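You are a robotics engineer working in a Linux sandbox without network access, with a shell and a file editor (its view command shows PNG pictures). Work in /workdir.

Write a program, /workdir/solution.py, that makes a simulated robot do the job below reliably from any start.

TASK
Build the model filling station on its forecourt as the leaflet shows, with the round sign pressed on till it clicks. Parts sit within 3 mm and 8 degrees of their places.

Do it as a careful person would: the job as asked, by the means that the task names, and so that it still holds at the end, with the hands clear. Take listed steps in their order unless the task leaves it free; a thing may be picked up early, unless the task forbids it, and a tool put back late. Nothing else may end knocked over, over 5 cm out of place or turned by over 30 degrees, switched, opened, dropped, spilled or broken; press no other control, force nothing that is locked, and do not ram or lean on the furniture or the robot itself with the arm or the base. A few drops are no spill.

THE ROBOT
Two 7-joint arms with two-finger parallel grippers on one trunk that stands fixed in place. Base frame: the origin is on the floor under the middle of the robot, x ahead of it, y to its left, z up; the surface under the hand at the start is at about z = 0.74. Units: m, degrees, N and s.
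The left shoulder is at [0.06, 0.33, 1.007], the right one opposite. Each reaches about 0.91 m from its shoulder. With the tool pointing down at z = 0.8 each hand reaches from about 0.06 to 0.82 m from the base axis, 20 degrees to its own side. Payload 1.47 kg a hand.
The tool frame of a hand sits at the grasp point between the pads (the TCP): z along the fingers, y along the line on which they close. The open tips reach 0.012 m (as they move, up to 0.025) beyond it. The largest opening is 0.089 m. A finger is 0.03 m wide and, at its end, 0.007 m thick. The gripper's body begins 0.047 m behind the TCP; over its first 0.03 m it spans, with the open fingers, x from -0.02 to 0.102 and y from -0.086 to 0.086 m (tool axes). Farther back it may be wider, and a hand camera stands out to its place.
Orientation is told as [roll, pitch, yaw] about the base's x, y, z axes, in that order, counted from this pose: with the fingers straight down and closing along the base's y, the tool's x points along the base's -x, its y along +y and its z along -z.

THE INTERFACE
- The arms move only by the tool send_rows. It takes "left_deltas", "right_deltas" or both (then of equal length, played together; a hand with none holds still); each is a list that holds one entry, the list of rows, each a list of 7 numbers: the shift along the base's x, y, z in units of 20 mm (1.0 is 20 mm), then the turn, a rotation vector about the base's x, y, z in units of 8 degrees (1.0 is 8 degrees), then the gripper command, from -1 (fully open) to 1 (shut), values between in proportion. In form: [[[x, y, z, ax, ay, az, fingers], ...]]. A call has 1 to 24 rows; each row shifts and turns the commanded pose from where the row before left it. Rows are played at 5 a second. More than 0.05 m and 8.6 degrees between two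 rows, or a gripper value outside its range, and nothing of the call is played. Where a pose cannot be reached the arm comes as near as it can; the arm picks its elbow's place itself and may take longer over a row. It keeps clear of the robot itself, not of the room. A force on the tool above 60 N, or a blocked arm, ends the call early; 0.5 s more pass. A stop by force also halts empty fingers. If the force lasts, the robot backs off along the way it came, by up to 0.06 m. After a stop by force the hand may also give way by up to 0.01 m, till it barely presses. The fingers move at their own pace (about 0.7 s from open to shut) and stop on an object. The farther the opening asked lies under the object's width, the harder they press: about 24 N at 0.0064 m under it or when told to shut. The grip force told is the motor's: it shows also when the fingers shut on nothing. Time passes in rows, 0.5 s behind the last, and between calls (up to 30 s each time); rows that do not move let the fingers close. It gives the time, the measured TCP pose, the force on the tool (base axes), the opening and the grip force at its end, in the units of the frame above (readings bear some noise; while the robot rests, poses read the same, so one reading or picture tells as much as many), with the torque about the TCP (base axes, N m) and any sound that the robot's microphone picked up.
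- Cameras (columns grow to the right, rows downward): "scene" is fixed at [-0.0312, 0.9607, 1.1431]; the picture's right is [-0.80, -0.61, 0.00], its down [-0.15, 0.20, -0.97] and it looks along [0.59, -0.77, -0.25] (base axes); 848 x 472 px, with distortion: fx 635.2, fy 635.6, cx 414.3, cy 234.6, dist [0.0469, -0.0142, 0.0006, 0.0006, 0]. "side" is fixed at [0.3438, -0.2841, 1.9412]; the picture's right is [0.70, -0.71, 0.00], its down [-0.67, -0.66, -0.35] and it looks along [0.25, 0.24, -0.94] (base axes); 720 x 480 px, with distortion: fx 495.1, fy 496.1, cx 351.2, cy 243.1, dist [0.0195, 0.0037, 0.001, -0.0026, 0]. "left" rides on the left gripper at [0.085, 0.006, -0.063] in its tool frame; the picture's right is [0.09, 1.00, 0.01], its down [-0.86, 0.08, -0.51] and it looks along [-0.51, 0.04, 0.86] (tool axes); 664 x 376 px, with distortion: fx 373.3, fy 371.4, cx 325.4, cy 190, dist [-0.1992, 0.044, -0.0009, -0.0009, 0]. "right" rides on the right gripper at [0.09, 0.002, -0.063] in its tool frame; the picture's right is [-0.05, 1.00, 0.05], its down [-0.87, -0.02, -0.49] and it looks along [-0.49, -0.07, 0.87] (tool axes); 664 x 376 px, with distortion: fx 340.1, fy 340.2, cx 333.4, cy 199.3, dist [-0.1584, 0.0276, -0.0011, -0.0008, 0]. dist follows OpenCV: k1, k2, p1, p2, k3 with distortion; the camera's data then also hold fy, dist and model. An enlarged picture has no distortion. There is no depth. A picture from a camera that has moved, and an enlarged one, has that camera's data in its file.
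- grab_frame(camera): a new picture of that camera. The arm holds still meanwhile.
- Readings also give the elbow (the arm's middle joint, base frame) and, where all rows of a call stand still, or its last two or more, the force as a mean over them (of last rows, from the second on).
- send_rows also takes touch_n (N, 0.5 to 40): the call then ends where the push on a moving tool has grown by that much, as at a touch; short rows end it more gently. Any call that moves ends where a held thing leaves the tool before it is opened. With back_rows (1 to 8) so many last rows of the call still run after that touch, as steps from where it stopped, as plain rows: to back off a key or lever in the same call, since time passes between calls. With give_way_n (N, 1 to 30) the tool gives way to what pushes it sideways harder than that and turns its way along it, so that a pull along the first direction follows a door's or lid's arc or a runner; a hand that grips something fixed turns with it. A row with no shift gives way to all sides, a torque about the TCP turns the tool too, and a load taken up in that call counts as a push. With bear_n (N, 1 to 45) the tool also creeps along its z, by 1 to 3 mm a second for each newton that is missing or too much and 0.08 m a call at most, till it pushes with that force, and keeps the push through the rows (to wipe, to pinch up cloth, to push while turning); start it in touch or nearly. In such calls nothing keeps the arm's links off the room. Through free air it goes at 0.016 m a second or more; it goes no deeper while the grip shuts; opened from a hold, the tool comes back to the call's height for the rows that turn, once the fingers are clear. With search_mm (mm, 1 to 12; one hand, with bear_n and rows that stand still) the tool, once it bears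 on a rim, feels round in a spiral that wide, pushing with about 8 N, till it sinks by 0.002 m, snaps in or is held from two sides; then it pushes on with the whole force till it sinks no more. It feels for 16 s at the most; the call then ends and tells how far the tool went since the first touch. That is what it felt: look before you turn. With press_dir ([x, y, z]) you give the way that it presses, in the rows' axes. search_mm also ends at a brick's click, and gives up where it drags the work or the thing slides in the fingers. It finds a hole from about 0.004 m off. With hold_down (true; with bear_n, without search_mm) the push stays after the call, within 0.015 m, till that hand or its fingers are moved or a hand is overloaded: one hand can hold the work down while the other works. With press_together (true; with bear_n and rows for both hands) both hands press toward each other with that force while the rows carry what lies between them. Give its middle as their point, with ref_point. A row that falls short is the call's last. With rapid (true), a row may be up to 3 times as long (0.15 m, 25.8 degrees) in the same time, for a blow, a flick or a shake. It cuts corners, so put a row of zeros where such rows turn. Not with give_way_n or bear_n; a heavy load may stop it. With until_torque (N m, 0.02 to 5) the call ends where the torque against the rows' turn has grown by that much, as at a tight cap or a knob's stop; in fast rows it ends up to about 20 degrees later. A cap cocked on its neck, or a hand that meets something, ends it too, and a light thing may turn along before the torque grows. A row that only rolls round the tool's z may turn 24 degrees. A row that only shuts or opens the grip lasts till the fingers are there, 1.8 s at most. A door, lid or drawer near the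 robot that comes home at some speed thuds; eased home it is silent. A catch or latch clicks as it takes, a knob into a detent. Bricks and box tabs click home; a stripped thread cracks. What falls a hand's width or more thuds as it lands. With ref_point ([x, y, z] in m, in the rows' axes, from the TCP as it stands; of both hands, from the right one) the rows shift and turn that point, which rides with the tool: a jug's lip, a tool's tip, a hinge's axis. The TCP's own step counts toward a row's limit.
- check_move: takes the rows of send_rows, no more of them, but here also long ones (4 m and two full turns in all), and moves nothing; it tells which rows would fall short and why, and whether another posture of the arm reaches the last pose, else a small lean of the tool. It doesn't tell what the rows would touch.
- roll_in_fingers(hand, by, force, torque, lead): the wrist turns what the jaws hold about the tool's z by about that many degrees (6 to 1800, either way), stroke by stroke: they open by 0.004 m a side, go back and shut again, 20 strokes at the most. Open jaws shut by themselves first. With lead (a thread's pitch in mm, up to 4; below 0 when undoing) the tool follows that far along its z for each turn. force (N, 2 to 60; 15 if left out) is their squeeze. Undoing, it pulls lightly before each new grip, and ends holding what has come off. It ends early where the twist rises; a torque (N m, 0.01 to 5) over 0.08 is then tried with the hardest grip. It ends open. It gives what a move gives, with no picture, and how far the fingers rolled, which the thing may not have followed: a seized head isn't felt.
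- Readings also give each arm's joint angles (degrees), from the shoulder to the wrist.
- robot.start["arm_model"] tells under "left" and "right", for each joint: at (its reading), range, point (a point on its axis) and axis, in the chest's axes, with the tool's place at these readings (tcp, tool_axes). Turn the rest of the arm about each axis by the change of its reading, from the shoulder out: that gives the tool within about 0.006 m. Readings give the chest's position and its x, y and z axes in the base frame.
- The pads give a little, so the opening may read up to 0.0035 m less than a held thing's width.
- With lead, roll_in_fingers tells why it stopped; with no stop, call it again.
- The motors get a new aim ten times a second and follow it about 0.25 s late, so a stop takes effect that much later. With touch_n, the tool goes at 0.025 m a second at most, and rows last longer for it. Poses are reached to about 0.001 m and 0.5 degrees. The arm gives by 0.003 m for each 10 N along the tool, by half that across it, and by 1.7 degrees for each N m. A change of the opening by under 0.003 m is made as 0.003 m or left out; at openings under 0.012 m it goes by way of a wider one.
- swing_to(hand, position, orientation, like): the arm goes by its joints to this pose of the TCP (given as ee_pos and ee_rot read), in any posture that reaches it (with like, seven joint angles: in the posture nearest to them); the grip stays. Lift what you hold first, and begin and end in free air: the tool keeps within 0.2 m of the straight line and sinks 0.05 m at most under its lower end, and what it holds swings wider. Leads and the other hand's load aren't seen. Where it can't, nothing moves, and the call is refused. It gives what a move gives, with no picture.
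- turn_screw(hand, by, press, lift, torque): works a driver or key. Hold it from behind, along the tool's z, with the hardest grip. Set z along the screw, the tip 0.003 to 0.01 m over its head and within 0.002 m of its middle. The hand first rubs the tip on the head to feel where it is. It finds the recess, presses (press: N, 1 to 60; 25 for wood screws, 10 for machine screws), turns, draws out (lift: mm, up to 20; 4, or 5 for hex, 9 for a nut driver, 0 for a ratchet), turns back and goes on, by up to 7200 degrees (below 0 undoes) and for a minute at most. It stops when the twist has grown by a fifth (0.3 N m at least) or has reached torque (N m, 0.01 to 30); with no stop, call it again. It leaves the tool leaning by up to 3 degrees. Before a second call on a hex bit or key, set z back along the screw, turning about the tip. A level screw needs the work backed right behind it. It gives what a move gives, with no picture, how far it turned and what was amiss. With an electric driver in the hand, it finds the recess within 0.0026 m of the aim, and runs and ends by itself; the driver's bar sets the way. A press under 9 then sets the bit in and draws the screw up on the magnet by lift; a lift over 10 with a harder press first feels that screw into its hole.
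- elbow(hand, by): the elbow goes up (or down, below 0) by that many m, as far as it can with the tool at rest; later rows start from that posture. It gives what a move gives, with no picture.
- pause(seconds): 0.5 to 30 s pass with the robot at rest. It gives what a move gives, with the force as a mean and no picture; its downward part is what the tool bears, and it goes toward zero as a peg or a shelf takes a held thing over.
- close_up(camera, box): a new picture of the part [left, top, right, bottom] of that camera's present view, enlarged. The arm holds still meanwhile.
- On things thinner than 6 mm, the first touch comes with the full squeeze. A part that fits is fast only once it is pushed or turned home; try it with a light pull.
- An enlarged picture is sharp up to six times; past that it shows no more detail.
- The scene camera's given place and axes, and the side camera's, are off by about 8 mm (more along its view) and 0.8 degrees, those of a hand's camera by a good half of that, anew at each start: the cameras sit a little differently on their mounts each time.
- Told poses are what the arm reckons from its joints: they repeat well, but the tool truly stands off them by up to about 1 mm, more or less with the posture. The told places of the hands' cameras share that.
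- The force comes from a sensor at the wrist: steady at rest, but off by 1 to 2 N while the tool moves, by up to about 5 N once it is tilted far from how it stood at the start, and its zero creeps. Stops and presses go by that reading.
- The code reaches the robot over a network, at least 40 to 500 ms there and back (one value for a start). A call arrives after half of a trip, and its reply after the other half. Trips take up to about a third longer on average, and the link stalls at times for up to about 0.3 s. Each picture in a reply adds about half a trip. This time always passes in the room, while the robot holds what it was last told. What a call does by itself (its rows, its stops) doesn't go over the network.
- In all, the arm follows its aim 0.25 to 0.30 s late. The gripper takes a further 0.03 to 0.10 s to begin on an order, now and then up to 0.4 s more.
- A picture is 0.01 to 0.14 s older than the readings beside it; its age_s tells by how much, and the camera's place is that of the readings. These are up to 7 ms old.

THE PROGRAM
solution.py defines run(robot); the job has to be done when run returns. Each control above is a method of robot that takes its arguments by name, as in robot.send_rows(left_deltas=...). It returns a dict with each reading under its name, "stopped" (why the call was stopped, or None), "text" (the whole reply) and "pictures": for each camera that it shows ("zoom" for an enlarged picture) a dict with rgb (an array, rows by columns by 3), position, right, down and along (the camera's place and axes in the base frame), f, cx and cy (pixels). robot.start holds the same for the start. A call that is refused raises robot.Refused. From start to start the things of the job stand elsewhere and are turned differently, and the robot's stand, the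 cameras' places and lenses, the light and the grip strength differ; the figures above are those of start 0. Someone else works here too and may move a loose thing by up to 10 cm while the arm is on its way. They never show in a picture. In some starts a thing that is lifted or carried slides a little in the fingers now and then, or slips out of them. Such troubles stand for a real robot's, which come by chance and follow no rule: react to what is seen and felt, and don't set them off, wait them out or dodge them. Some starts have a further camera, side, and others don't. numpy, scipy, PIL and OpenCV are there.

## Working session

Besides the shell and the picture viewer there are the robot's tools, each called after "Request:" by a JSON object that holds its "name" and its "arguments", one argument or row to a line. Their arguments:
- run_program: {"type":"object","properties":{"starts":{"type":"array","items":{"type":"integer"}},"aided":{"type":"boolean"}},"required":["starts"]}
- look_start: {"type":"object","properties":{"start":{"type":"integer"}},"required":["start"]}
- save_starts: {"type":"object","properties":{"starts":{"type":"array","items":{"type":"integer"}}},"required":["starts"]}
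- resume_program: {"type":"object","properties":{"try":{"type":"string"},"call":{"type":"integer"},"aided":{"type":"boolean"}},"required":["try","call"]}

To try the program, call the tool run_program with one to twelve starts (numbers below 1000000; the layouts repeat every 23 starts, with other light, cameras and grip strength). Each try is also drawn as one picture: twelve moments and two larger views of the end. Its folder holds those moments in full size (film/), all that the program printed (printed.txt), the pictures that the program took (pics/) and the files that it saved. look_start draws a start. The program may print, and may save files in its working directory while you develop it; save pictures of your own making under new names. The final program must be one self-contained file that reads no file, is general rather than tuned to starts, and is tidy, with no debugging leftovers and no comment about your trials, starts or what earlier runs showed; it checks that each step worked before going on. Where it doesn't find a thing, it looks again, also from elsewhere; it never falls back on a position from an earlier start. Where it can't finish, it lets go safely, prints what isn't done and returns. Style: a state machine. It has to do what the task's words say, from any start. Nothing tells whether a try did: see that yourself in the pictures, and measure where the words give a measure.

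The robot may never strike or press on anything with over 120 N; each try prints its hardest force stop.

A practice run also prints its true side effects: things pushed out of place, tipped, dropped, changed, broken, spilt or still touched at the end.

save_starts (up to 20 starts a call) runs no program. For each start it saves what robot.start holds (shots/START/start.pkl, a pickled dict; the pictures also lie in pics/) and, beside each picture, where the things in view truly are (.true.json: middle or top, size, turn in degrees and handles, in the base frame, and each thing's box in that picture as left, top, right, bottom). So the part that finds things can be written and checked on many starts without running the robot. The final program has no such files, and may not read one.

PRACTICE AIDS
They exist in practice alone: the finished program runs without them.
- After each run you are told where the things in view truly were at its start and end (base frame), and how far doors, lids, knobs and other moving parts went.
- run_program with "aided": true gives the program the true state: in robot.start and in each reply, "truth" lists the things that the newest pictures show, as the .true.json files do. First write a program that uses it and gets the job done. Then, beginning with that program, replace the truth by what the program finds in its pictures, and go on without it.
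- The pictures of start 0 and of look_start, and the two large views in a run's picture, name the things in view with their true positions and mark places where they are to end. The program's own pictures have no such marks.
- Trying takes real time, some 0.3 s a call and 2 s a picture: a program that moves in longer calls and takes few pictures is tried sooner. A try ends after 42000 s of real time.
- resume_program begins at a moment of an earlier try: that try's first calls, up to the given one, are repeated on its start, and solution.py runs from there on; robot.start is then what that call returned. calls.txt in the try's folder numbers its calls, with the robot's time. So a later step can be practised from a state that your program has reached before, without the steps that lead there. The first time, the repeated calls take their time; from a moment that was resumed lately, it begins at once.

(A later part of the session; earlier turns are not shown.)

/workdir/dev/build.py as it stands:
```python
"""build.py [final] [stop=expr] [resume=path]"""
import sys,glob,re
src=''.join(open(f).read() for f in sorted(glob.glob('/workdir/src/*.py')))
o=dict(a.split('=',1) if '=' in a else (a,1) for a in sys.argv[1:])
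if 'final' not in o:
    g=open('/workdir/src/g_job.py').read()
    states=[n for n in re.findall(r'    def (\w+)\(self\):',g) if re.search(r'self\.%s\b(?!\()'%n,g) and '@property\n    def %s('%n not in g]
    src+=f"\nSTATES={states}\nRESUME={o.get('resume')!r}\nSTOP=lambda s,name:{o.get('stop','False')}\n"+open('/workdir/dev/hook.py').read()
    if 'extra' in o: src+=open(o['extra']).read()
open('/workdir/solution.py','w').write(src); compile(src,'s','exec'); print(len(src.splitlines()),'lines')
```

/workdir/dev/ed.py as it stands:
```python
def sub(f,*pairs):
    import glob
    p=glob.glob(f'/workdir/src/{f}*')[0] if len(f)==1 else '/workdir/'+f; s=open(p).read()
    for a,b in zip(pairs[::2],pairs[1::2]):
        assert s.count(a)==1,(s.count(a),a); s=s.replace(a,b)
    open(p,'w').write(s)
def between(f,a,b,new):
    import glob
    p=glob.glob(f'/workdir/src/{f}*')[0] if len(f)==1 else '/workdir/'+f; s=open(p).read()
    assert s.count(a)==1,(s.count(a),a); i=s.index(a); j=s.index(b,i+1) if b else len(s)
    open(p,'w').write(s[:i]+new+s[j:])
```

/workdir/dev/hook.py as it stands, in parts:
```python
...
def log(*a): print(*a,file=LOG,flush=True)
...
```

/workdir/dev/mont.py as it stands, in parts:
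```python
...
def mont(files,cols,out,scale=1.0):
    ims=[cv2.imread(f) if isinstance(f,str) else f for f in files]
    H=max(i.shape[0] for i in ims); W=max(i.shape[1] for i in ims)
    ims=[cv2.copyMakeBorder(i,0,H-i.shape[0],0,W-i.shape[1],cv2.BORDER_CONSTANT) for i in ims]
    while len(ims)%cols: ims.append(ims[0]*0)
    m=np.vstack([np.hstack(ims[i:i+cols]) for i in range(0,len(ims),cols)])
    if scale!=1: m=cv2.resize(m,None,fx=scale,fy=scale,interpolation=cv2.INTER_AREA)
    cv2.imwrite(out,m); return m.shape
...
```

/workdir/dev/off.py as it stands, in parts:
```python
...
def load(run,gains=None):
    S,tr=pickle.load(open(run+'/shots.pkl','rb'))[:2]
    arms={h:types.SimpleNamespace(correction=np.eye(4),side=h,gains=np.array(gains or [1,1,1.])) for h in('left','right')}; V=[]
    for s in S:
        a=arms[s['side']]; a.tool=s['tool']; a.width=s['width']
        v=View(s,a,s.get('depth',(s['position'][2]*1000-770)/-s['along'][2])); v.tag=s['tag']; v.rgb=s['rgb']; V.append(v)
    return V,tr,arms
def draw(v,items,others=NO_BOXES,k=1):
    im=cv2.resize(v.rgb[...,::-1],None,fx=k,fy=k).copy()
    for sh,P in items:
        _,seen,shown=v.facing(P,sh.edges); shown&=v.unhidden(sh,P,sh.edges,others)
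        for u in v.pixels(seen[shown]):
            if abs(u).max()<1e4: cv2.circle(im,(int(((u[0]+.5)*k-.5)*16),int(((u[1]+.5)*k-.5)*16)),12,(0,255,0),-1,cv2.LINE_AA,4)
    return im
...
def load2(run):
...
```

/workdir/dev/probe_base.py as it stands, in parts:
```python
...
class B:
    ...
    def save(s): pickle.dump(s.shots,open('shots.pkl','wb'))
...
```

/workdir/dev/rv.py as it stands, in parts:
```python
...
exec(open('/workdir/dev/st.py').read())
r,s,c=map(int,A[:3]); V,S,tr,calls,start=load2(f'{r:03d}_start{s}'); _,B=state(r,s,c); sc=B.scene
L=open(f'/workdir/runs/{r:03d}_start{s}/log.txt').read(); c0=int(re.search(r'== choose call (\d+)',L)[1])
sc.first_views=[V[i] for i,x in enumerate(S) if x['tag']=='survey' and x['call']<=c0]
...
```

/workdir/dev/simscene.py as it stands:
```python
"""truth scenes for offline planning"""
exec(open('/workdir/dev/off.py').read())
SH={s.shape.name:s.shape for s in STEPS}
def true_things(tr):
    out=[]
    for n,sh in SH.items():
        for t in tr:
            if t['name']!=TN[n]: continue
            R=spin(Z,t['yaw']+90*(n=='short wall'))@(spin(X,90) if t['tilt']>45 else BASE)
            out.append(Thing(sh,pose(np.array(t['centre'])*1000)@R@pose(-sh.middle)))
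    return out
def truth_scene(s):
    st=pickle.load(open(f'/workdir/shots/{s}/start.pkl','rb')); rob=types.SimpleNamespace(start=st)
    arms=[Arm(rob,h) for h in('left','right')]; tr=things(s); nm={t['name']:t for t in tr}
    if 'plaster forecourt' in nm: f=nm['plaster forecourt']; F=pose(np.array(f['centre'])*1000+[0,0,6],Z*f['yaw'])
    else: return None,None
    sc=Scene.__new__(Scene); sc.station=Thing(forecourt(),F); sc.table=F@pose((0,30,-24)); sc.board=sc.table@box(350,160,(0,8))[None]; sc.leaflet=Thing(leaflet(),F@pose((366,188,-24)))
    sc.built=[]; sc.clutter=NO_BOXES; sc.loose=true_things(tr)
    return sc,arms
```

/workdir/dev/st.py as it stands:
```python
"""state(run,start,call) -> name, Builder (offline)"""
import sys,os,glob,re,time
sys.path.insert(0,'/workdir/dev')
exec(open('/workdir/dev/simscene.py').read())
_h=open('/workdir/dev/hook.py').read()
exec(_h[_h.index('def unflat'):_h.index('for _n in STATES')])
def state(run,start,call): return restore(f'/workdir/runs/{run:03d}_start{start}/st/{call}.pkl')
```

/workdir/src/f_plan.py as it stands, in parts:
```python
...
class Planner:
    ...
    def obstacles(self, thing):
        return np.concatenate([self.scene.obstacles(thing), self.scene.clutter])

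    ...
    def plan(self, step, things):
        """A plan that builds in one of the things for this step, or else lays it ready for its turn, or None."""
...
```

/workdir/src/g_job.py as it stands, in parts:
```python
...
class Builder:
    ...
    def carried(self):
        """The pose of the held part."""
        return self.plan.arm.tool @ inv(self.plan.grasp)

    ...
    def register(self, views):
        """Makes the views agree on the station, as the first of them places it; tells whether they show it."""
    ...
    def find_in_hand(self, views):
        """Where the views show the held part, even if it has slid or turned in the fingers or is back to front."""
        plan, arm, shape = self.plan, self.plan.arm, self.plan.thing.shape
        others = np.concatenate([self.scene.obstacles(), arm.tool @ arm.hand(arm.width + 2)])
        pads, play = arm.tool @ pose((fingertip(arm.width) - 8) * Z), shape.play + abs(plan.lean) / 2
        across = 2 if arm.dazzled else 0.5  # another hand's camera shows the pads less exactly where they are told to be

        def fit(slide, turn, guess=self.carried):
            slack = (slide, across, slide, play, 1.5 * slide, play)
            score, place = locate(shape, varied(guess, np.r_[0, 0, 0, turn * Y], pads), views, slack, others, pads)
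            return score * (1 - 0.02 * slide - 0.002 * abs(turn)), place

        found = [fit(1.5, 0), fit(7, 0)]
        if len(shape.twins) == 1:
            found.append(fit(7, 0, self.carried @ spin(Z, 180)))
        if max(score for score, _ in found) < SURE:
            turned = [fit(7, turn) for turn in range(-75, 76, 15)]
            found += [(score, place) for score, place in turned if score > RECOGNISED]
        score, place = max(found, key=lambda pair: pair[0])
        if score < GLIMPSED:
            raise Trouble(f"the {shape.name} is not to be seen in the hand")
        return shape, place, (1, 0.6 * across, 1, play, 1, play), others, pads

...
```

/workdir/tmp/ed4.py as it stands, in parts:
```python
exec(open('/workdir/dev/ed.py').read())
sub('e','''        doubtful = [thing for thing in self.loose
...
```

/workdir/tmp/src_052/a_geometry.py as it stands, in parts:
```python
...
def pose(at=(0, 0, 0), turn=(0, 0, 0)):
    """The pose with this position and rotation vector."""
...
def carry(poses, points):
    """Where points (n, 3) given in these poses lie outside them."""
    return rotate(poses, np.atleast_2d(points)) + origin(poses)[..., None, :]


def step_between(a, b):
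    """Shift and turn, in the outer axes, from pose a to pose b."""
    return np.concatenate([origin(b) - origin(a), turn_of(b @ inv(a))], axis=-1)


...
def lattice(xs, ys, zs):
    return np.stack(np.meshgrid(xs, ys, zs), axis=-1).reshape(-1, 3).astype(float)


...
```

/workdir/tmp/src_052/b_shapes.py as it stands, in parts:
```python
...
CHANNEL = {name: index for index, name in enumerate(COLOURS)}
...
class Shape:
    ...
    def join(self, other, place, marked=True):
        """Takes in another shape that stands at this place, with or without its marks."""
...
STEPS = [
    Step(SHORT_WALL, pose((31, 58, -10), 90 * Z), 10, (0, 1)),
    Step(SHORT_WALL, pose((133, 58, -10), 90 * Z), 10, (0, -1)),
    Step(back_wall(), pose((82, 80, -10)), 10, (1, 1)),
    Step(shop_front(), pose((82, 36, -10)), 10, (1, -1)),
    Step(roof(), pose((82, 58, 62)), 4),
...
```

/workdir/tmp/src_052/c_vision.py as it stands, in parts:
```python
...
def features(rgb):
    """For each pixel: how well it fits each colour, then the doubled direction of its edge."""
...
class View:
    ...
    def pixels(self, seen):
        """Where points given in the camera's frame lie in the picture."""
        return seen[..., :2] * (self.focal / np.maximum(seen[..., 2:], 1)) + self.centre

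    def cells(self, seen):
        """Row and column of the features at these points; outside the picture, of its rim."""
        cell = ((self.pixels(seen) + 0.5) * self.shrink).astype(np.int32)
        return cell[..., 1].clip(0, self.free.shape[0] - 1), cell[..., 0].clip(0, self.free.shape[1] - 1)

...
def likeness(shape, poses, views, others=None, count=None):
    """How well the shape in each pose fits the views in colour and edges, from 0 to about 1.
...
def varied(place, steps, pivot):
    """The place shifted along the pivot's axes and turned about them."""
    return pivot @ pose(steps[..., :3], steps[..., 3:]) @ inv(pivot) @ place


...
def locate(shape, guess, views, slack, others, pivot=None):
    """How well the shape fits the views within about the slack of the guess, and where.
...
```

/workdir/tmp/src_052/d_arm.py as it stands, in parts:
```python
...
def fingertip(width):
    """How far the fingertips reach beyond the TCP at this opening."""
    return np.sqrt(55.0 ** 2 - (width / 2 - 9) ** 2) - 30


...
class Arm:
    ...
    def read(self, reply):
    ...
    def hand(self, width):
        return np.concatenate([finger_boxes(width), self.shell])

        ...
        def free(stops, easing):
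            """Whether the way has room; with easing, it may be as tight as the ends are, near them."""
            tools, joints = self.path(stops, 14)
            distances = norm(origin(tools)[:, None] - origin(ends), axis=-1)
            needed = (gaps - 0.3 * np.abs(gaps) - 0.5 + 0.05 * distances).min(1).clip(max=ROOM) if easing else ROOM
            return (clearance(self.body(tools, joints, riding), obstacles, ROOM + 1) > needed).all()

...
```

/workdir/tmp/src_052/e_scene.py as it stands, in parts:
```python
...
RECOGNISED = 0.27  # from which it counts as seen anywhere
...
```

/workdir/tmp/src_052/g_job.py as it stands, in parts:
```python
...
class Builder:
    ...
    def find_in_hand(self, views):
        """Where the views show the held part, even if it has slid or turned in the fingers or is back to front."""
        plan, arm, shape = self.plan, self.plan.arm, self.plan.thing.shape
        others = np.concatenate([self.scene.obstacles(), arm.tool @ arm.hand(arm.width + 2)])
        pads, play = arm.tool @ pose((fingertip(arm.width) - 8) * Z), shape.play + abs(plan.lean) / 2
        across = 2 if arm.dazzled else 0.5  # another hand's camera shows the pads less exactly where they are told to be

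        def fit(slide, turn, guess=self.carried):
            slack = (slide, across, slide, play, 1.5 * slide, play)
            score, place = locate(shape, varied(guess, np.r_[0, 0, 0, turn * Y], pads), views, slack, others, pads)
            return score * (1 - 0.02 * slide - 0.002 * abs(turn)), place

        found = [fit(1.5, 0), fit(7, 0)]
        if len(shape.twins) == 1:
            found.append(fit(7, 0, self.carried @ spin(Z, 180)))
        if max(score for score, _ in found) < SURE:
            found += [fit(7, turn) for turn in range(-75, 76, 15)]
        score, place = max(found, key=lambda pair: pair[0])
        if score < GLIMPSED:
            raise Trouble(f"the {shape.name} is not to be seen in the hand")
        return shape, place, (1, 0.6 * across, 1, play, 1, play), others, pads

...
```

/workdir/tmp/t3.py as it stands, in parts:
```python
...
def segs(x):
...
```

View /workdir/tmp/m.png

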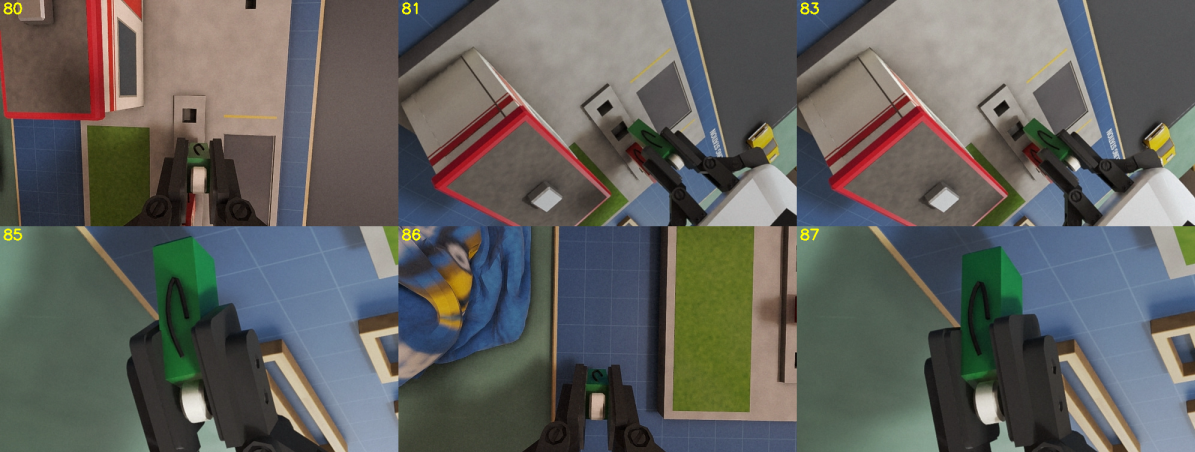

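```bash
cd /workdir && export OMP_NUM_THREADS=1 && n=$(grep -n "picture 87" runs/052_start1034/log.txt | cut -d: -f1); sed -n "$((n+14)),$((n+50))p" runs/052_start1034/log.txt | grep -v "swing_to\|forecourt" | cut -c1-140; cat > tmp/fh.py <<'E'
import sys; A=sys.argv[1:]
exec(open('/workdir/dev/st.py').read())
V,S,tr,calls,start=load2('052_start1034')
_,B=state(52,1034,355); vs=[V[80],V[81]]
for v in vs: a=B.arms[v.arm.side=='right']; v.arm=a
B.register(vs)
sh=B.plan.thing.shape; arm=B.plan.arm
others = np.concatenate([B.scene.obstacles(), arm.tool @ arm.hand(arm.width + 2)])
pads=arm.tool @ pose((fingertip(arm.width) - 8) * Z)
ims=[]
for turn in (0,-21):
    s,p=locate(sh,varied(B.carried,np.r_[0,0,0,turn*Y],pads),vs,(3,.5,3,1,3,1),others,pads)
    print(turn,s,[likeness(sh,p[None],[v],others) for v in vs],step_between(B.carried,p).round(1))
    for v in vs:
        im=draw(v,[(sh,p)]); c=v.pixels(carry(inv(v.camera)@p,sh.middle))[0]*im.shape[1]/v.size[0]; c=c.astype(int); h=int(im.shape[1]*.11)
        ims.append(cv2.resize(im[max(c[1]-h,0):c[1]+h,max(c[0]-h,0):c[0]+h],(330,330),interpolation=cv2.INTER_CUBIC))
mont(ims,4,'/workdir/tmp/m.png',1)
E
python3 tmp/fh.py; grep -n "def pump" -A16 src/b_shapes.py; sed -n 12,34p src/c_vision.py
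```

```text
   reconcile [-0.2, -0.1, 0.2] [0.1, 0.0, -0.0]
== lower call 385 real 1072
   #386 t720.8 send_rows r 9 {'touch_n': 4} off [-0.0, 0.1, 2.9] [0.2, -0.1, -0.2] F [-0.3, -0.0, -0.2] w 13.9  
== seat call 386 real 1075
   #387 t722.3 send_rows r 15 {'touch_n': 3.5} off [-0.1, -0.5, 1.4] [0.2, -0.1, -0.2] F [0.0, -0.1, 0.2] w 13.9 stopped in row 4 (right han
== let_go call 387 real 1078
   #388 t723.4 send_rows r 1  off [-0.1, -0.5, 1.4] [0.2, -0.1, -0.2] F [0.0, -0.1, 0.1] w 24.1  
   #389 t726.5 send_rows r 12  F [0.1, 0.2, -0.5] w 24.1  
== choose call 389 real 1081
   picture 88 right
   picture 89 right
   picture 90 right
   review 3s missing [] 
     green pump 0.68 [490.0, -187.3, 739.2] [0.2, 0.3, 83.6]
   PLAN green pump right w14.0 tilt 10/10 [1.6, 0.0, 48.8] [180.0, -10.0, 180.0] 
== approach call 397 real 1097
   #398 t742.5 send_rows r 1  F [0.1, -0.2, -0.2] w 24.1  
   picture 91 right
   locate green pump [91] 0.68 [-0.1, -0.1, -0.0] [0.0, -0.1, -0.9]
== take call 401 real 1104
   #402 t749.1 send_rows r 1  F [0.1, -0.5, -0.4] w 24.1  
   #403 t753.1 send_rows r 16 {'touch_n': 4} F [-0.1, -0.4, -0.1] w 24.1  
   #404 t754.0 send_rows r 1  F [0.0, -0.6, -0.1] w 24.1  
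   #405 t754.9 send_rows r 1  F [0.1, -0.6, -0.2] w 24.1  
   #406 t755.8 send_rows r 1  F [0.1, -0.7, -0.1] w 24.1  
   #407 t756.7 send_rows r 1  F [0.3, -0.3, 0.0] w 24.1  
   #408 t757.8 send_rows r 1  F [0.0, -0.4, 0.0] w 13.9  
   #409 t759.7 send_rows r 6  F [0.2, -0.3, -0.3] w 13.9  
== bring call 409 real 1114
0 0.2568858553703856 [array([0.11759701]), array([0.31854142])] [ 0.4  2.2  1.5 -2.1  1.2 -0.2]
-21 0.40780936319560857 [array([0.19263342]), array([0.37789477])] [  1.7 -10.4   6.9 -18.2   0.7   1.8]
191:def pump(colour):
192-    shape = Shape(colour + " pump", ups=(Z, Y, X))
193-    shape.block(box(10, 7, (0, 46)), colour)
194-    shape.patch(box(7.1, 7, (29.3, 42)), [Y, -Y], "white", 0.3)
195-    shape.solid(box(6.5, 4.5, (46, 59)))
196-    shape.patch(box(5, 4, (49, 58.5)), [Y, -Y, Z], "white", 0.5, outlined=False)
197-    for side in (Y, -Y):
198-        shape.circle(52.3 * Z + 4 * side, 6.2, side)
199-    shape.hold(Y, 14, (0, 0, 40), (0, 0, 8))
200-    shape.hold(X, 20, (0, 0, 40), (0, 0, 8))
201-    return shape.finished()
202-
203-
204-def column():
205-    shape = Shape("column", period=90, ups=(Z, Y))
206-    shape.block(box(6, 6, (0, 96)), "white")
207-    shape.patch(box(6, 6, (15, 33)), [X, -X, Y, -Y], "red", 0.7)
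def features(rgb):
    """For each pixel: how well it fits each colour, then the doubled direction of its edge."""
    def within(value, low, high, soft):
        return np.clip(np.minimum(value - low, high - value) / soft + 0.5, 0, 1)

    hue, saturation, brightness = cv2.split(cv2.cvtColor(rgb / 255, cv2.COLOR_RGB2HSV))
    layers = [within((hue - middle + 180) % 360 - 180, -spread, spread, 10)
              * within(saturation, *saturations, 0.16) * within(brightness, *brightnesses, 0.12)
              for middle, spread, saturations, brightnesses in COLOURS.values()]
    layers[CHANNEL["steel"]] *= 1 - within(hue, 80, 190, 10) * within(saturation, 0.2, 2, 0.1)  # not the green table
    layers[CHANNEL["steel"]] *= 1 - layers[CHANNEL["board"]]
    brightness = cv2.GaussianBlur(brightness, (0, 0), 1) + 0.01
    dim = within(brightness / cv2.morphologyEx(brightness, cv2.MORPH_CLOSE, np.ones((27, 27))), -1, 0.9, 0.08)
    layers[CHANNEL["opening"]] = np.max([layers[CHANNEL["opening"]], layers[CHANNEL["dark"]], dim], axis=0)
    layers[CHANNEL["blank"]] *= 1 - dim
    smooth = np.sqrt(cv2.GaussianBlur(rgb, (0, 0), 0.7) + 10)
    across, down = (cv2.Sobel(smooth, -1, *order, scale=1 / 8) for order in ((1, 0), (0, 1)))
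    strength = (across ** 2 + down ** 2).sum(-1) + 0.08
    for doubled in (down ** 2 - across ** 2, -2 * across * down):
        layers.append(cv2.GaussianBlur(doubled.sum(-1) / strength, (0, 0), 1.5))
    return np.float16(cv2.GaussianBlur(np.stack(layers, axis=-1), (0, 0), 0.6))
```

View /workdir/tmp/m.png

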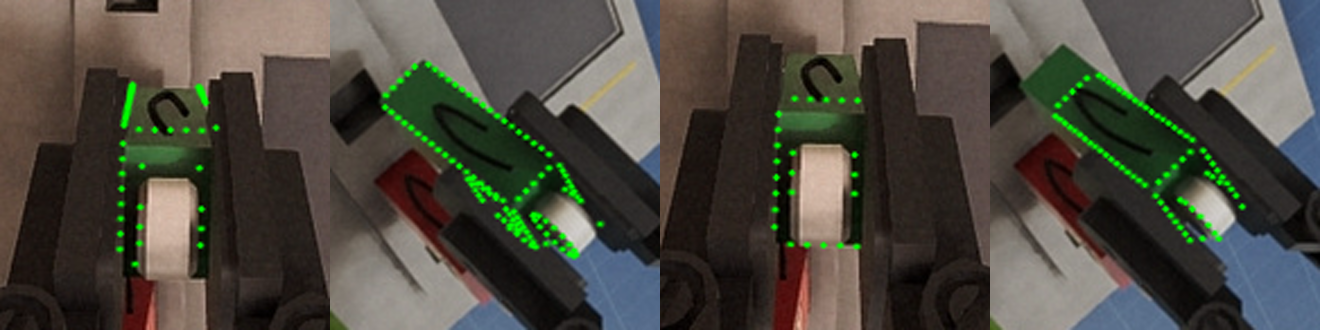

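```bash
cd /workdir && python3 - <<'E'
import re,glob
for f in sorted(glob.glob('/workdir/runs/0[3-5]*/log.txt')):
    L=open(f).read(); segs=re.split(r'^== ',L,flags=re.M)
    for i,s in enumerate(segs):
        if s.startswith('aim'):
            m=[(n,p,float(v),eval(a),eval(b)) for n,p,v,a,b in re.findall(r'locate (.+?) \[([\d, ]+)\] (-?\d\.\d+) (\[.*?\]) (\[.*?\])',s) if n!='forecourt']
            if len(m)>1:
                k=max(range(len(m)),key=lambda j:m[j][2])
                if k and m[k][2]>1.13*m[0][2] and m[k][2]>0.3:
                    t=0 if k<len(m)-11 or len(m)<6 else -75+15*(k-(len(m)-11))
                    print(f.split('/')[3][:3],f.split('start')[1].split('/')[0],m[0][0],m[0][1],m[0][2],m[k][2],m[k][3],round(m[k][4][1]+t),segs[i-1].split()[0],'->',[x.split()[0] for x in segs[i+1:i+4]])
E
```

```text
030 0 taxi 22, 23 0.59 0.69 [2.9, 0.2, -3.6] -3 bring -> ['lower', 'seat', 'missed']
032 24 short wall 28, 29 0.24 0.49 [-2.2, -0.1, 4.3] -3 bring -> ['lean_in', 'seat', 'let_go']
032 26 green pump 76, 77 0.28 0.34 [7.6, -1.2, 1.2] -12 bring -> ['lean_in', 'missed', 'aim']
032 30 short wall 39, 40 0.59 0.71 [0.3, -0.0, -0.3] 0 bring -> ['lean_in', 'seat', 'let_go']
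034 29 green pump 96, 97 0.37 0.46 [4.8, -0.8, -3.4] -6 bring -> ['bring', 'aim', 'lean_in']
035 61 green pump 78, 79 0.24 0.37 [4.2, -0.5, 0.2] -11 bring -> ['bring', 'aim', 'lean_in']
035 61 green pump 80, 81 0.27 0.33 [-0.6, -0.2, -1.3] 3 bring -> ['lean_in', 'missed', 'retry']
036 47 taxi 170, 171 0.75 0.99 [-14.4, 0.5, -4.7] 0 bring -> ['bring', 'recover', 'survey']
039 67 green pump 84, 85 0.44 0.62 [1.6, -0.3, -1.8] -1 bring -> ['lean_in', 'seat', 'let_go']
043 88 short wall 31, 32 0.36 0.44 [-1.8, -2.5, 4.6] -1 bring -> ['lean_in', 'seat', 'let_go']
043 88 canopy 147 0.34 0.73 [-18.6, 0.1, -12.2] -2 bring -> ['bring', 'aim', 'lower']
044 1012 green pump 84, 85 0.36 0.45 [4.2, 0.6, -1.1] -8 bring -> ['bring', 'aim', 'lean_in']
044 1016 shop front 54, 55 0.16 0.6 [-5.1, 0.8, 12.7] 2 bring -> ['bring', 'aim', 'lower']
045 1015 shop front 54, 55 0.51 0.63 [-1.0, -0.5, 4.5] 3 bring -> ['bring', 'aim', 'lean_in']
045 1019 long wall 48, 49 0.27 0.67 [-1.5, 0.8, 8.0] 0 bring -> ['bring', 'aim', 'lean_in']
045 1020 canopy 108, 109 0.63 0.76 [-0.8, 0.0, 7.9] 4 bring -> ['bring', 'aim', 'lower']
046 1023 green pump 98, 99 0.24 0.38 [2.5, -0.3, 2.1] -5 bring -> ['bring', 'aim', 'bring']
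046 1023 green pump 102, 103 0.3 0.34 [5.8, -0.6, 0.9] -12 bring -> ['lean_in', 'seat', 'let_go']
046 1025 column 161, 162 0.37 0.53 [0.3, 0.2, -0.0] 0 bring -> ['lean_in', 'seat', 'let_go']
046 1025 canopy 197, 198 0.6 0.7 [-0.5, -0.2, 6.1] 3 bring -> ['bring', 'aim', 'lower']
049 1027 long wall 139, 140 0.28 0.56 [27.2, -0.1, -0.7] 0 bring -> ['bring', 'aim', 'lower']
049 1028 short wall 50, 51 0.36 0.63 [-1.0, -0.7, -16.4] -6 retry -> ['recover', 'retry', 'aim']
049 1030 short wall 55, 56 0.32 0.37 [-6.0, 0.4, -4.4] 69 retry -> ['lean_in', 'missed', 'retry']
049 1030 short wall 67, 68 0.33 0.39 [-2.1, 0.0, 14.6] -44 retry -> ['lean_in', 'missed', 'retry']
049 1031 short wall 41, 42 0.36 0.5 [-0.4, 0.6, -0.6] -2 bring -> ['lean_in', 'seat', 'let_go']
050 1027 short wall 72, 73 0.16 0.47 [14.6, -0.5, 2.8] -3 bring -> ['bring', 'aim', 'lean_in']
050 1027 short wall 98, 99 0.23 0.37 [25.1, 0.1, 6.7] -1 bring -> ['bring', 'aim', 'lean_in']
050 1029 green pump 111, 112 0.09 0.62 [15.3, -1.6, 15.3] 3 retry -> ['bring', 'aim', 'lower']
050 1029 canopy 154, 155 0.51 0.82 [10.5, -0.5, 1.6] -1 bring -> ['bring', 'aim', 'lower']
050 1031 shop front 87, 88 0.35 0.71 [16.6, 0.0, 5.1] -1 bring -> ['bring', 'aim', 'lower']
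050 1031 canopy 338, 339 0.21 0.66 [-9.7, 0.8, -6.3] 0 bring -> ['bring', 'aim', 'lower']
050 1031 pole 348, 349 0.44 0.56 [5.6, 0.2, 10.1] 0 bring -> ['bring', 'aim', 'lean_in']
052 1033 column 91, 92 0.08 0.48 [-8.5, 0.8, -2.5] -15 bring -> ['bring', 'aim', 'bring']
052 1033 column 94, 95 0.11 0.49 [-8.3, 0.2, -3.7] -16 bring -> ['bring', 'aim', 'bring']
052 1034 green pump 80, 81 0.27 0.38 [2.0, 1.0, -0.3] -6 bring -> ['bring', 'aim', 'bring']
052 1034 green pump 82, 83 0.35 0.47 [-1.3, 0.3, -1.9] -6 bring -> ['bring', 'aim', 'bring']
052 1034 green pump 84, 85 0.27 0.43 [2.2, -1.4, 1.7] 10 bring -> ['bring', 'aim', 'lower']
```

```bash
cd /workdir && sed -n 30,50p dev/simscene.py | cut -c1-200; grep -n "def load2" -A12 dev/*.py | cut -c1-220 | head -20
```

```text
dev/off.py:35:def load2(run):
dev/off.py-36-    S,tr,calls,start=pickle.load(open(glob.glob('/workdir/runs/'+run)[0]+'/shots.pkl','rb'))
dev/off.py-37-    for s in S:
dev/off.py-38-        if s['rgb'].ndim<3: s['rgb']=cv2.imdecode(s['rgb'],1)
dev/off.py-39-    class L(dict):
dev/off.py-40-        def __missing__(d,i):
dev/off.py-41-            s=S[i]; a=types.SimpleNamespace(offset=s.get('offset',0*Z),correction=s['correction'],side=s['side'],gains=s['gains'],tool=s['tool'],width=s['width'])
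dev/off.py-42-            v=d[i]=View(s,a,s['depth']); v.tag=s['tag']; v.n=i; return v
dev/off.py-43-    return L(),S,tr,calls,start
dev/off.py-44-def trueF(tr):
dev/off.py-45-    f=[t for t in tr if t['name']=='plaster forecourt'][0]; return pose(np.array(f['centre'])*1000+[0,0,6],Z*f['yaw'])
```

```bash
cd /workdir && cat > tmp/oop.py <<'E'
import re,glob,pickle,numpy as np,sys
rows=[]
for f in sorted(glob.glob('/workdir/runs/0[3-9]*/log.txt')):
    r=int(f.split('/')[3][:3])
    if r<int(sys.argv[1]) or r in(49,50): continue
    try: S=pickle.load(open(f.replace('log.txt','shots.pkl'),'rb'))[0]
    except Exception as e: continue
    L=open(f).read(); segs=re.split(r'^== ',L,flags=re.M)
    for i,s in enumerate(segs):
        if s.startswith('aim') and segs[i-2].startswith('take') and i+3<len(segs):
            m=[(n,p,float(v),eval(a),eval(b)) for n,p,v,a,b in re.findall(r'locate (.+?) \[([\d, ]+)\] (-?\d\.\d+) (\[.*?\]) (\[.*?\])',s) if n!='forecourt']
            if m and ',' in m[0][1]:
                a,b=eval(m[0][1])
                if b>=len(S) or S[a]['side']==S[b]['side']: continue
                T=S[a]['tool']; d=np.array(S[b]['position'])*1000-T[:3,3]; dist=np.linalg.norm(d); d=T[:3,:3].T@d/dist
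                nxt=[x.split()[0] for x in segs[i+1:i+12]]; nxt=nxt[:nxt.index('let_go')] if 'let_go' in nxt else nxt
                rows.append((m[0][0],np.degrees(np.arcsin(abs(d[1]))),m[0][2],'missed' in nxt,r,f.split('start')[1].split('/')[0],dist,max(x[2] for x in m)))
for n in dict.fromkeys(r[0] for r in rows):
    out=[]
    for lo,hi in((0,12),(12,25),(25,40),(40,90)):
        x=[r for r in rows if r[0]==n and lo<=r[1]<hi]
        out.append(f"{len(x):3d} s{np.mean([r[2] for r in x]) if x else 0:.2f} m{sum(r[3] for r in x)}")
    print(f'{n:11s}',' | '.join(out))
print([(r[4],r[5],int(r[1]),r[2],r[7]) for r in rows if r[0]=='green pump' and (r[3] or r[7]>1.13*r[2])])
E
python3 tmp/oop.py 32
```

```text
short wall   19 s0.77 m0 |   8 s0.73 m0 |   5 s0.60 m0 |  80 s0.54 m2
long wall    29 s0.60 m3 |   5 s0.59 m1 |   4 s0.61 m0 |  24 s0.68 m2
shop front   19 s0.57 m1 |   1 s0.86 m0 |   7 s0.60 m1 |  29 s0.73 m1
roof         27 s0.80 m0 |   4 s0.78 m0 |   0 s0.00 m0 |  20 s0.79 m0
red pump     19 s0.66 m1 |   5 s0.66 m0 |  15 s0.66 m0 |  14 s0.73 m0
green pump   20 s0.44 m3 |   4 s0.46 m0 |  15 s0.56 m1 |  18 s0.54 m1
column       38 s0.57 m0 |   8 s0.57 m1 |  24 s0.61 m1 |  30 s0.60 m0
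canopy       16 s0.74 m1 |   5 s0.73 m0 |  11 s0.74 m0 |  28 s0.74 m0
pole         21 s0.63 m2 |   0 s0.00 m0 |   0 s0.00 m0 |  29 s0.64 m1
sign         11 s0.81 m0 |   9 s0.71 m1 |  18 s0.74 m0 |  17 s0.72 m1
taxi         53 s0.92 m0 |   4 s0.74 m0 |   4 s0.81 m0 |   6 s0.74 m0
[(32, '26', 6, 0.28, 0.34), (33, '34', 2, 0.61, 0.61), (34, '29', 31, 0.37, 0.46), (35, '61', 57, 0.24, 0.37), (35, '61', 2, 0.13, 0.15), (39, '67', 6, 0.44, 0.62), (44, '1012', 32, 0.36, 0.45), (45, '1015', 6, 0.71, 0.71), (46, '1023', 28, 0.24, 0.38), (46, '1024', 22, 0.12, 0.17), (52, '1034', 9, 0.27, 0.38)]
```

```bash
cd /workdir && export OMP_NUM_THREADS=1 && grep -n "^COLOURS" -A20 src/b_shapes.py; sed -n 41,70p src/c_vision.py; cat > tmp/gp.py <<'E'
exec(open('/workdir/dev/st.py').read())
rows=[[],[],[]]
for r,s,a in ((46,1023,98),(44,1012,84),(52,1034,80),(46,1026,78)):
    V,S,tr,calls,start=load2(f'{r:03d}_start{s}')
    P=carry(S[a]['tool'],30*Z)
    for v in (V[a],V[a+1]):
        seen=carry(inv(v.camera),P)[0]; g=seen+lattice(np.linspace(-35,35,160),np.linspace(-35,35,160),[0]).reshape(160,160,3).transpose(1,0,2)
        im=cv2.remap(np.float32(v.image),np.float32(v.pixels(g)),None,cv2.INTER_LINEAR); f=np.float32(v.features[v.cells(g)])
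        rows[0].append(im); rows[1].append(255*np.stack([f[...,CHANNEL['white']],f[...,CHANNEL['green']],f[...,CHANNEL['white']]],-1)*(.4+.6*v.free[v.cells(g)][...,None]))
        rows[2].append(np.repeat(255*np.hypot(f[...,-1],f[...,-2])[...,None],3,-1))
from PIL import Image
Image.fromarray(np.uint8(np.vstack([np.hstack(r) for r in rows]).clip(0,255))).save('/workdir/tmp/m.png')
E
python3 tmp/gp.py
```

```text
6:COLOURS = {
7-    "white": (0, 999, (-1, 0.26), (0.30, 2)),
8-    "bright": (0, 999, (-1, 0.26), (0.56, 2)),
9-    "grey": (0, 999, (-1, 0.36), (0.10, 0.62)),
10-    "steel": (0, 999, (-1, 0.58), (0.08, 0.62)),
11-    "dark": (0, 999, (-1, 2), (-1, 0.40)),
12-    "opening": (210, 30, (0.2, 2), (-1, 0.7)),  # or anything dark, or a dim spot on a brighter face
13-    "blank": (0, 999, (-1, 0.26), (0.30, 2)),  # and no such spot
14-    "red": (2, 24, (0.32, 2), (0.12, 2)),
15-    "yellow": (51, 18, (0.26, 2), (0.22, 2)),
16-    "green": (138, 36, (0.32, 2), (0.08, 2)),
17-    "grass": (82, 24, (0.33, 2), (0.20, 2)),
18-    "board": (214, 24, (0.22, 2), (0.48, 2)),
19-    "table": (135, 55, (0.07, 0.55), (0.10, 2)),
20-}
21-CHANNEL = {name: index for index, name in enumerate(COLOURS)}
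22-SPOKES = rotate(spin(Y, np.arange(0, 360, 22.5)), X)
23-
24-
25-class Shape:
26-    """What a thing looks like, what room it takes and where it can be held.
class View:
    """A picture from a hand's camera of things at about this depth."""

    def __init__(self, picture, arm, depth):
        self.arm, self.told = arm, camera_pose(picture)
        self.focal, self.centre = picture["f"], np.array([picture["cx"], picture["cy"]])
        self.rgb = picture["rgb"]
        self.glare = (self.rgb.min(-1) > 240).mean()
        palest = self.rgb[self.rgb.min(-1) >= np.percentile(self.rgb.min(-1), 90)]
        rgb = np.float32(self.rgb * (balancing(palest) if arm.gains is None else arm.gains))
        self.size = np.array(rgb.shape[1::-1])
        self.image = cv2.GaussianBlur(255 * (rgb / 255) ** 1.6, (0, 0), 0.8)
        self.hand = arm.tool @ finger_boxes(arm.width)
        self.shrink = min(1.0, depth / self.focal / 0.6)
        self.features = features(cv2.resize(rgb, None, fx=self.shrink, fy=self.shrink,
                                            interpolation=cv2.INTER_AREA))
        self.free = np.zeros(self.features.shape[:2], np.uint8)
        self.free[1:-1, 1:-1] = 1
        self.free = self.without(self.hand).free

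    def without(self, boxes):
        """A copy in which the outlines of these boxes are blanked out."""
        view = copy.copy(self)
        view.free = self.free.copy()
        for piece in carry(inv(self.camera) @ boxes, CUBE):
            if piece[:, 2].min() > 15:
                cv2.fillConvexPoly(view.free, cv2.convexHull(np.int32(self.pixels(piece) * self.shrink)), 0)
        return view

    @property
```

View /workdir/tmp/m.png

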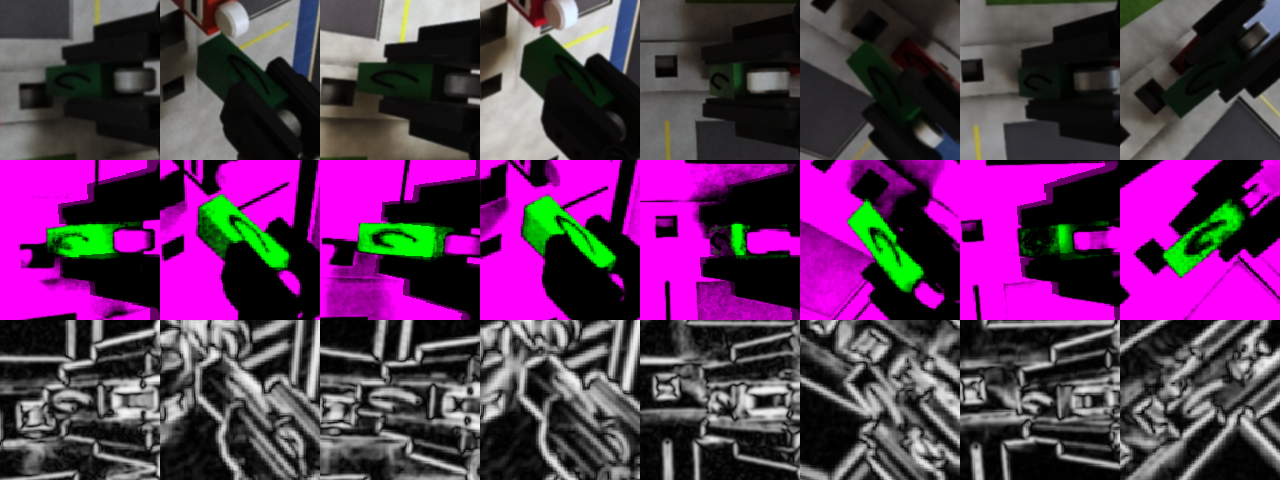

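```bash
cd /workdir && export OMP_NUM_THREADS=1 && python3 - <<'E'
exec(open('/workdir/dev/ed.py').read())
sub('g','            turned = [fit(7, turn) for turn in range(-75, 76, 15)]\n            found += [(score, place) for score, place in turned if score > RECOGNISED]\n','            found += [fit(7, turn) for turn in range(-75, 76, 15)]\n',
'            return score * (1 - 0.02 * slide - 0.002 * abs(turn)), place\n',
'            turned = step_between(guess, place)[3:] @ pads[:3, 1]\n            return score * (1 - 0.02 * slide) * max(1 - (turned / 13) ** 2, 0.65), place\n')
E
cat > tmp/fh2.py <<'E'
import sys; A=sys.argv[1:]
exec(open('/workdir/dev/st.py').read())
for a in A:
    r,s,p=map(int,a.split(':')); V,S,tr,calls,start=load2(f'{r:03d}_start{s}')
    L=open(f'/workdir/runs/{r:03d}_start{s}/log.txt').read(); c=int(re.findall(r'== aim call (\d+)',L[:L.index(f'picture {p} ')])[-1])
    _,B=state(r,s,c); vs=[V[p]]+([V[p+1]] if S[p+1]['side']!=S[p]['side'] and S[p+1]['tag']=='aim' else [])
    for v in vs: v.arm=B.arms[v.arm.side=='right']
    if B.plan.step in STEPS: B.register(vs)
    try:
        sh,pl,*_=B.find_in_hand(vs); T=B.plan.arm.tool; d=step_between(inv(T)@B.carried@pose(sh.middle),inv(T)@pl@pose(sh.middle)); print(a,sh.name,d.round(1))
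    except Trouble as t: print(a,t)
E
python3 tmp/fh2.py 44:1012:84 46:1023:98 52:1034:80 46:1026:78 52:1033:90 44:1016:54 45:1015:54 45:1019:48 45:1020:108 46:1025:197 50:1031:348 52:1035:38
```

```text
44:1012:84 green pump [ 0.6  0.3 -0.7  0.4 -0.9  0.2]
46:1023:98 green pump [ 2.3  0.6  1.8  0.8 -4.5  0.1]
52:1034:80 green pump [ 1.2  0.7  0.3  0.4 -0.2  0.2]
46:1026:78 green pump [-0.3  1.   1.2  0.2 -0.2  0. ]
52:1033:90 the column is not to be seen in the hand
44:1016:54 shop front [-4.8  0.8 13.   0.1  1.5  0.1]
45:1015:54 shop front [ 0.8  0.8  4.7 -2.4  2.9  0.6]
45:1019:48 long wall [-1.6  0.9  8.  -0.5 -0.2 -0.3]
45:1020:108 canopy [-0.4  0.1  8.9 -0.2  4.3 -0.1]
46:1025:197 canopy [-0.2 -0.1  6.5 -0.6  3.  -0. ]
50:1031:348 pole [-0.9  0.2 -1.6  0.2  0.5 -0. ]
52:1035:38 short wall [-0.4 -0.1  1.8 -0.5  0.5 -0.3]
```

```bash
cd /workdir && python3 dev/build.py "stop=s.setbacks>12"
```

```text
2396 lines
```

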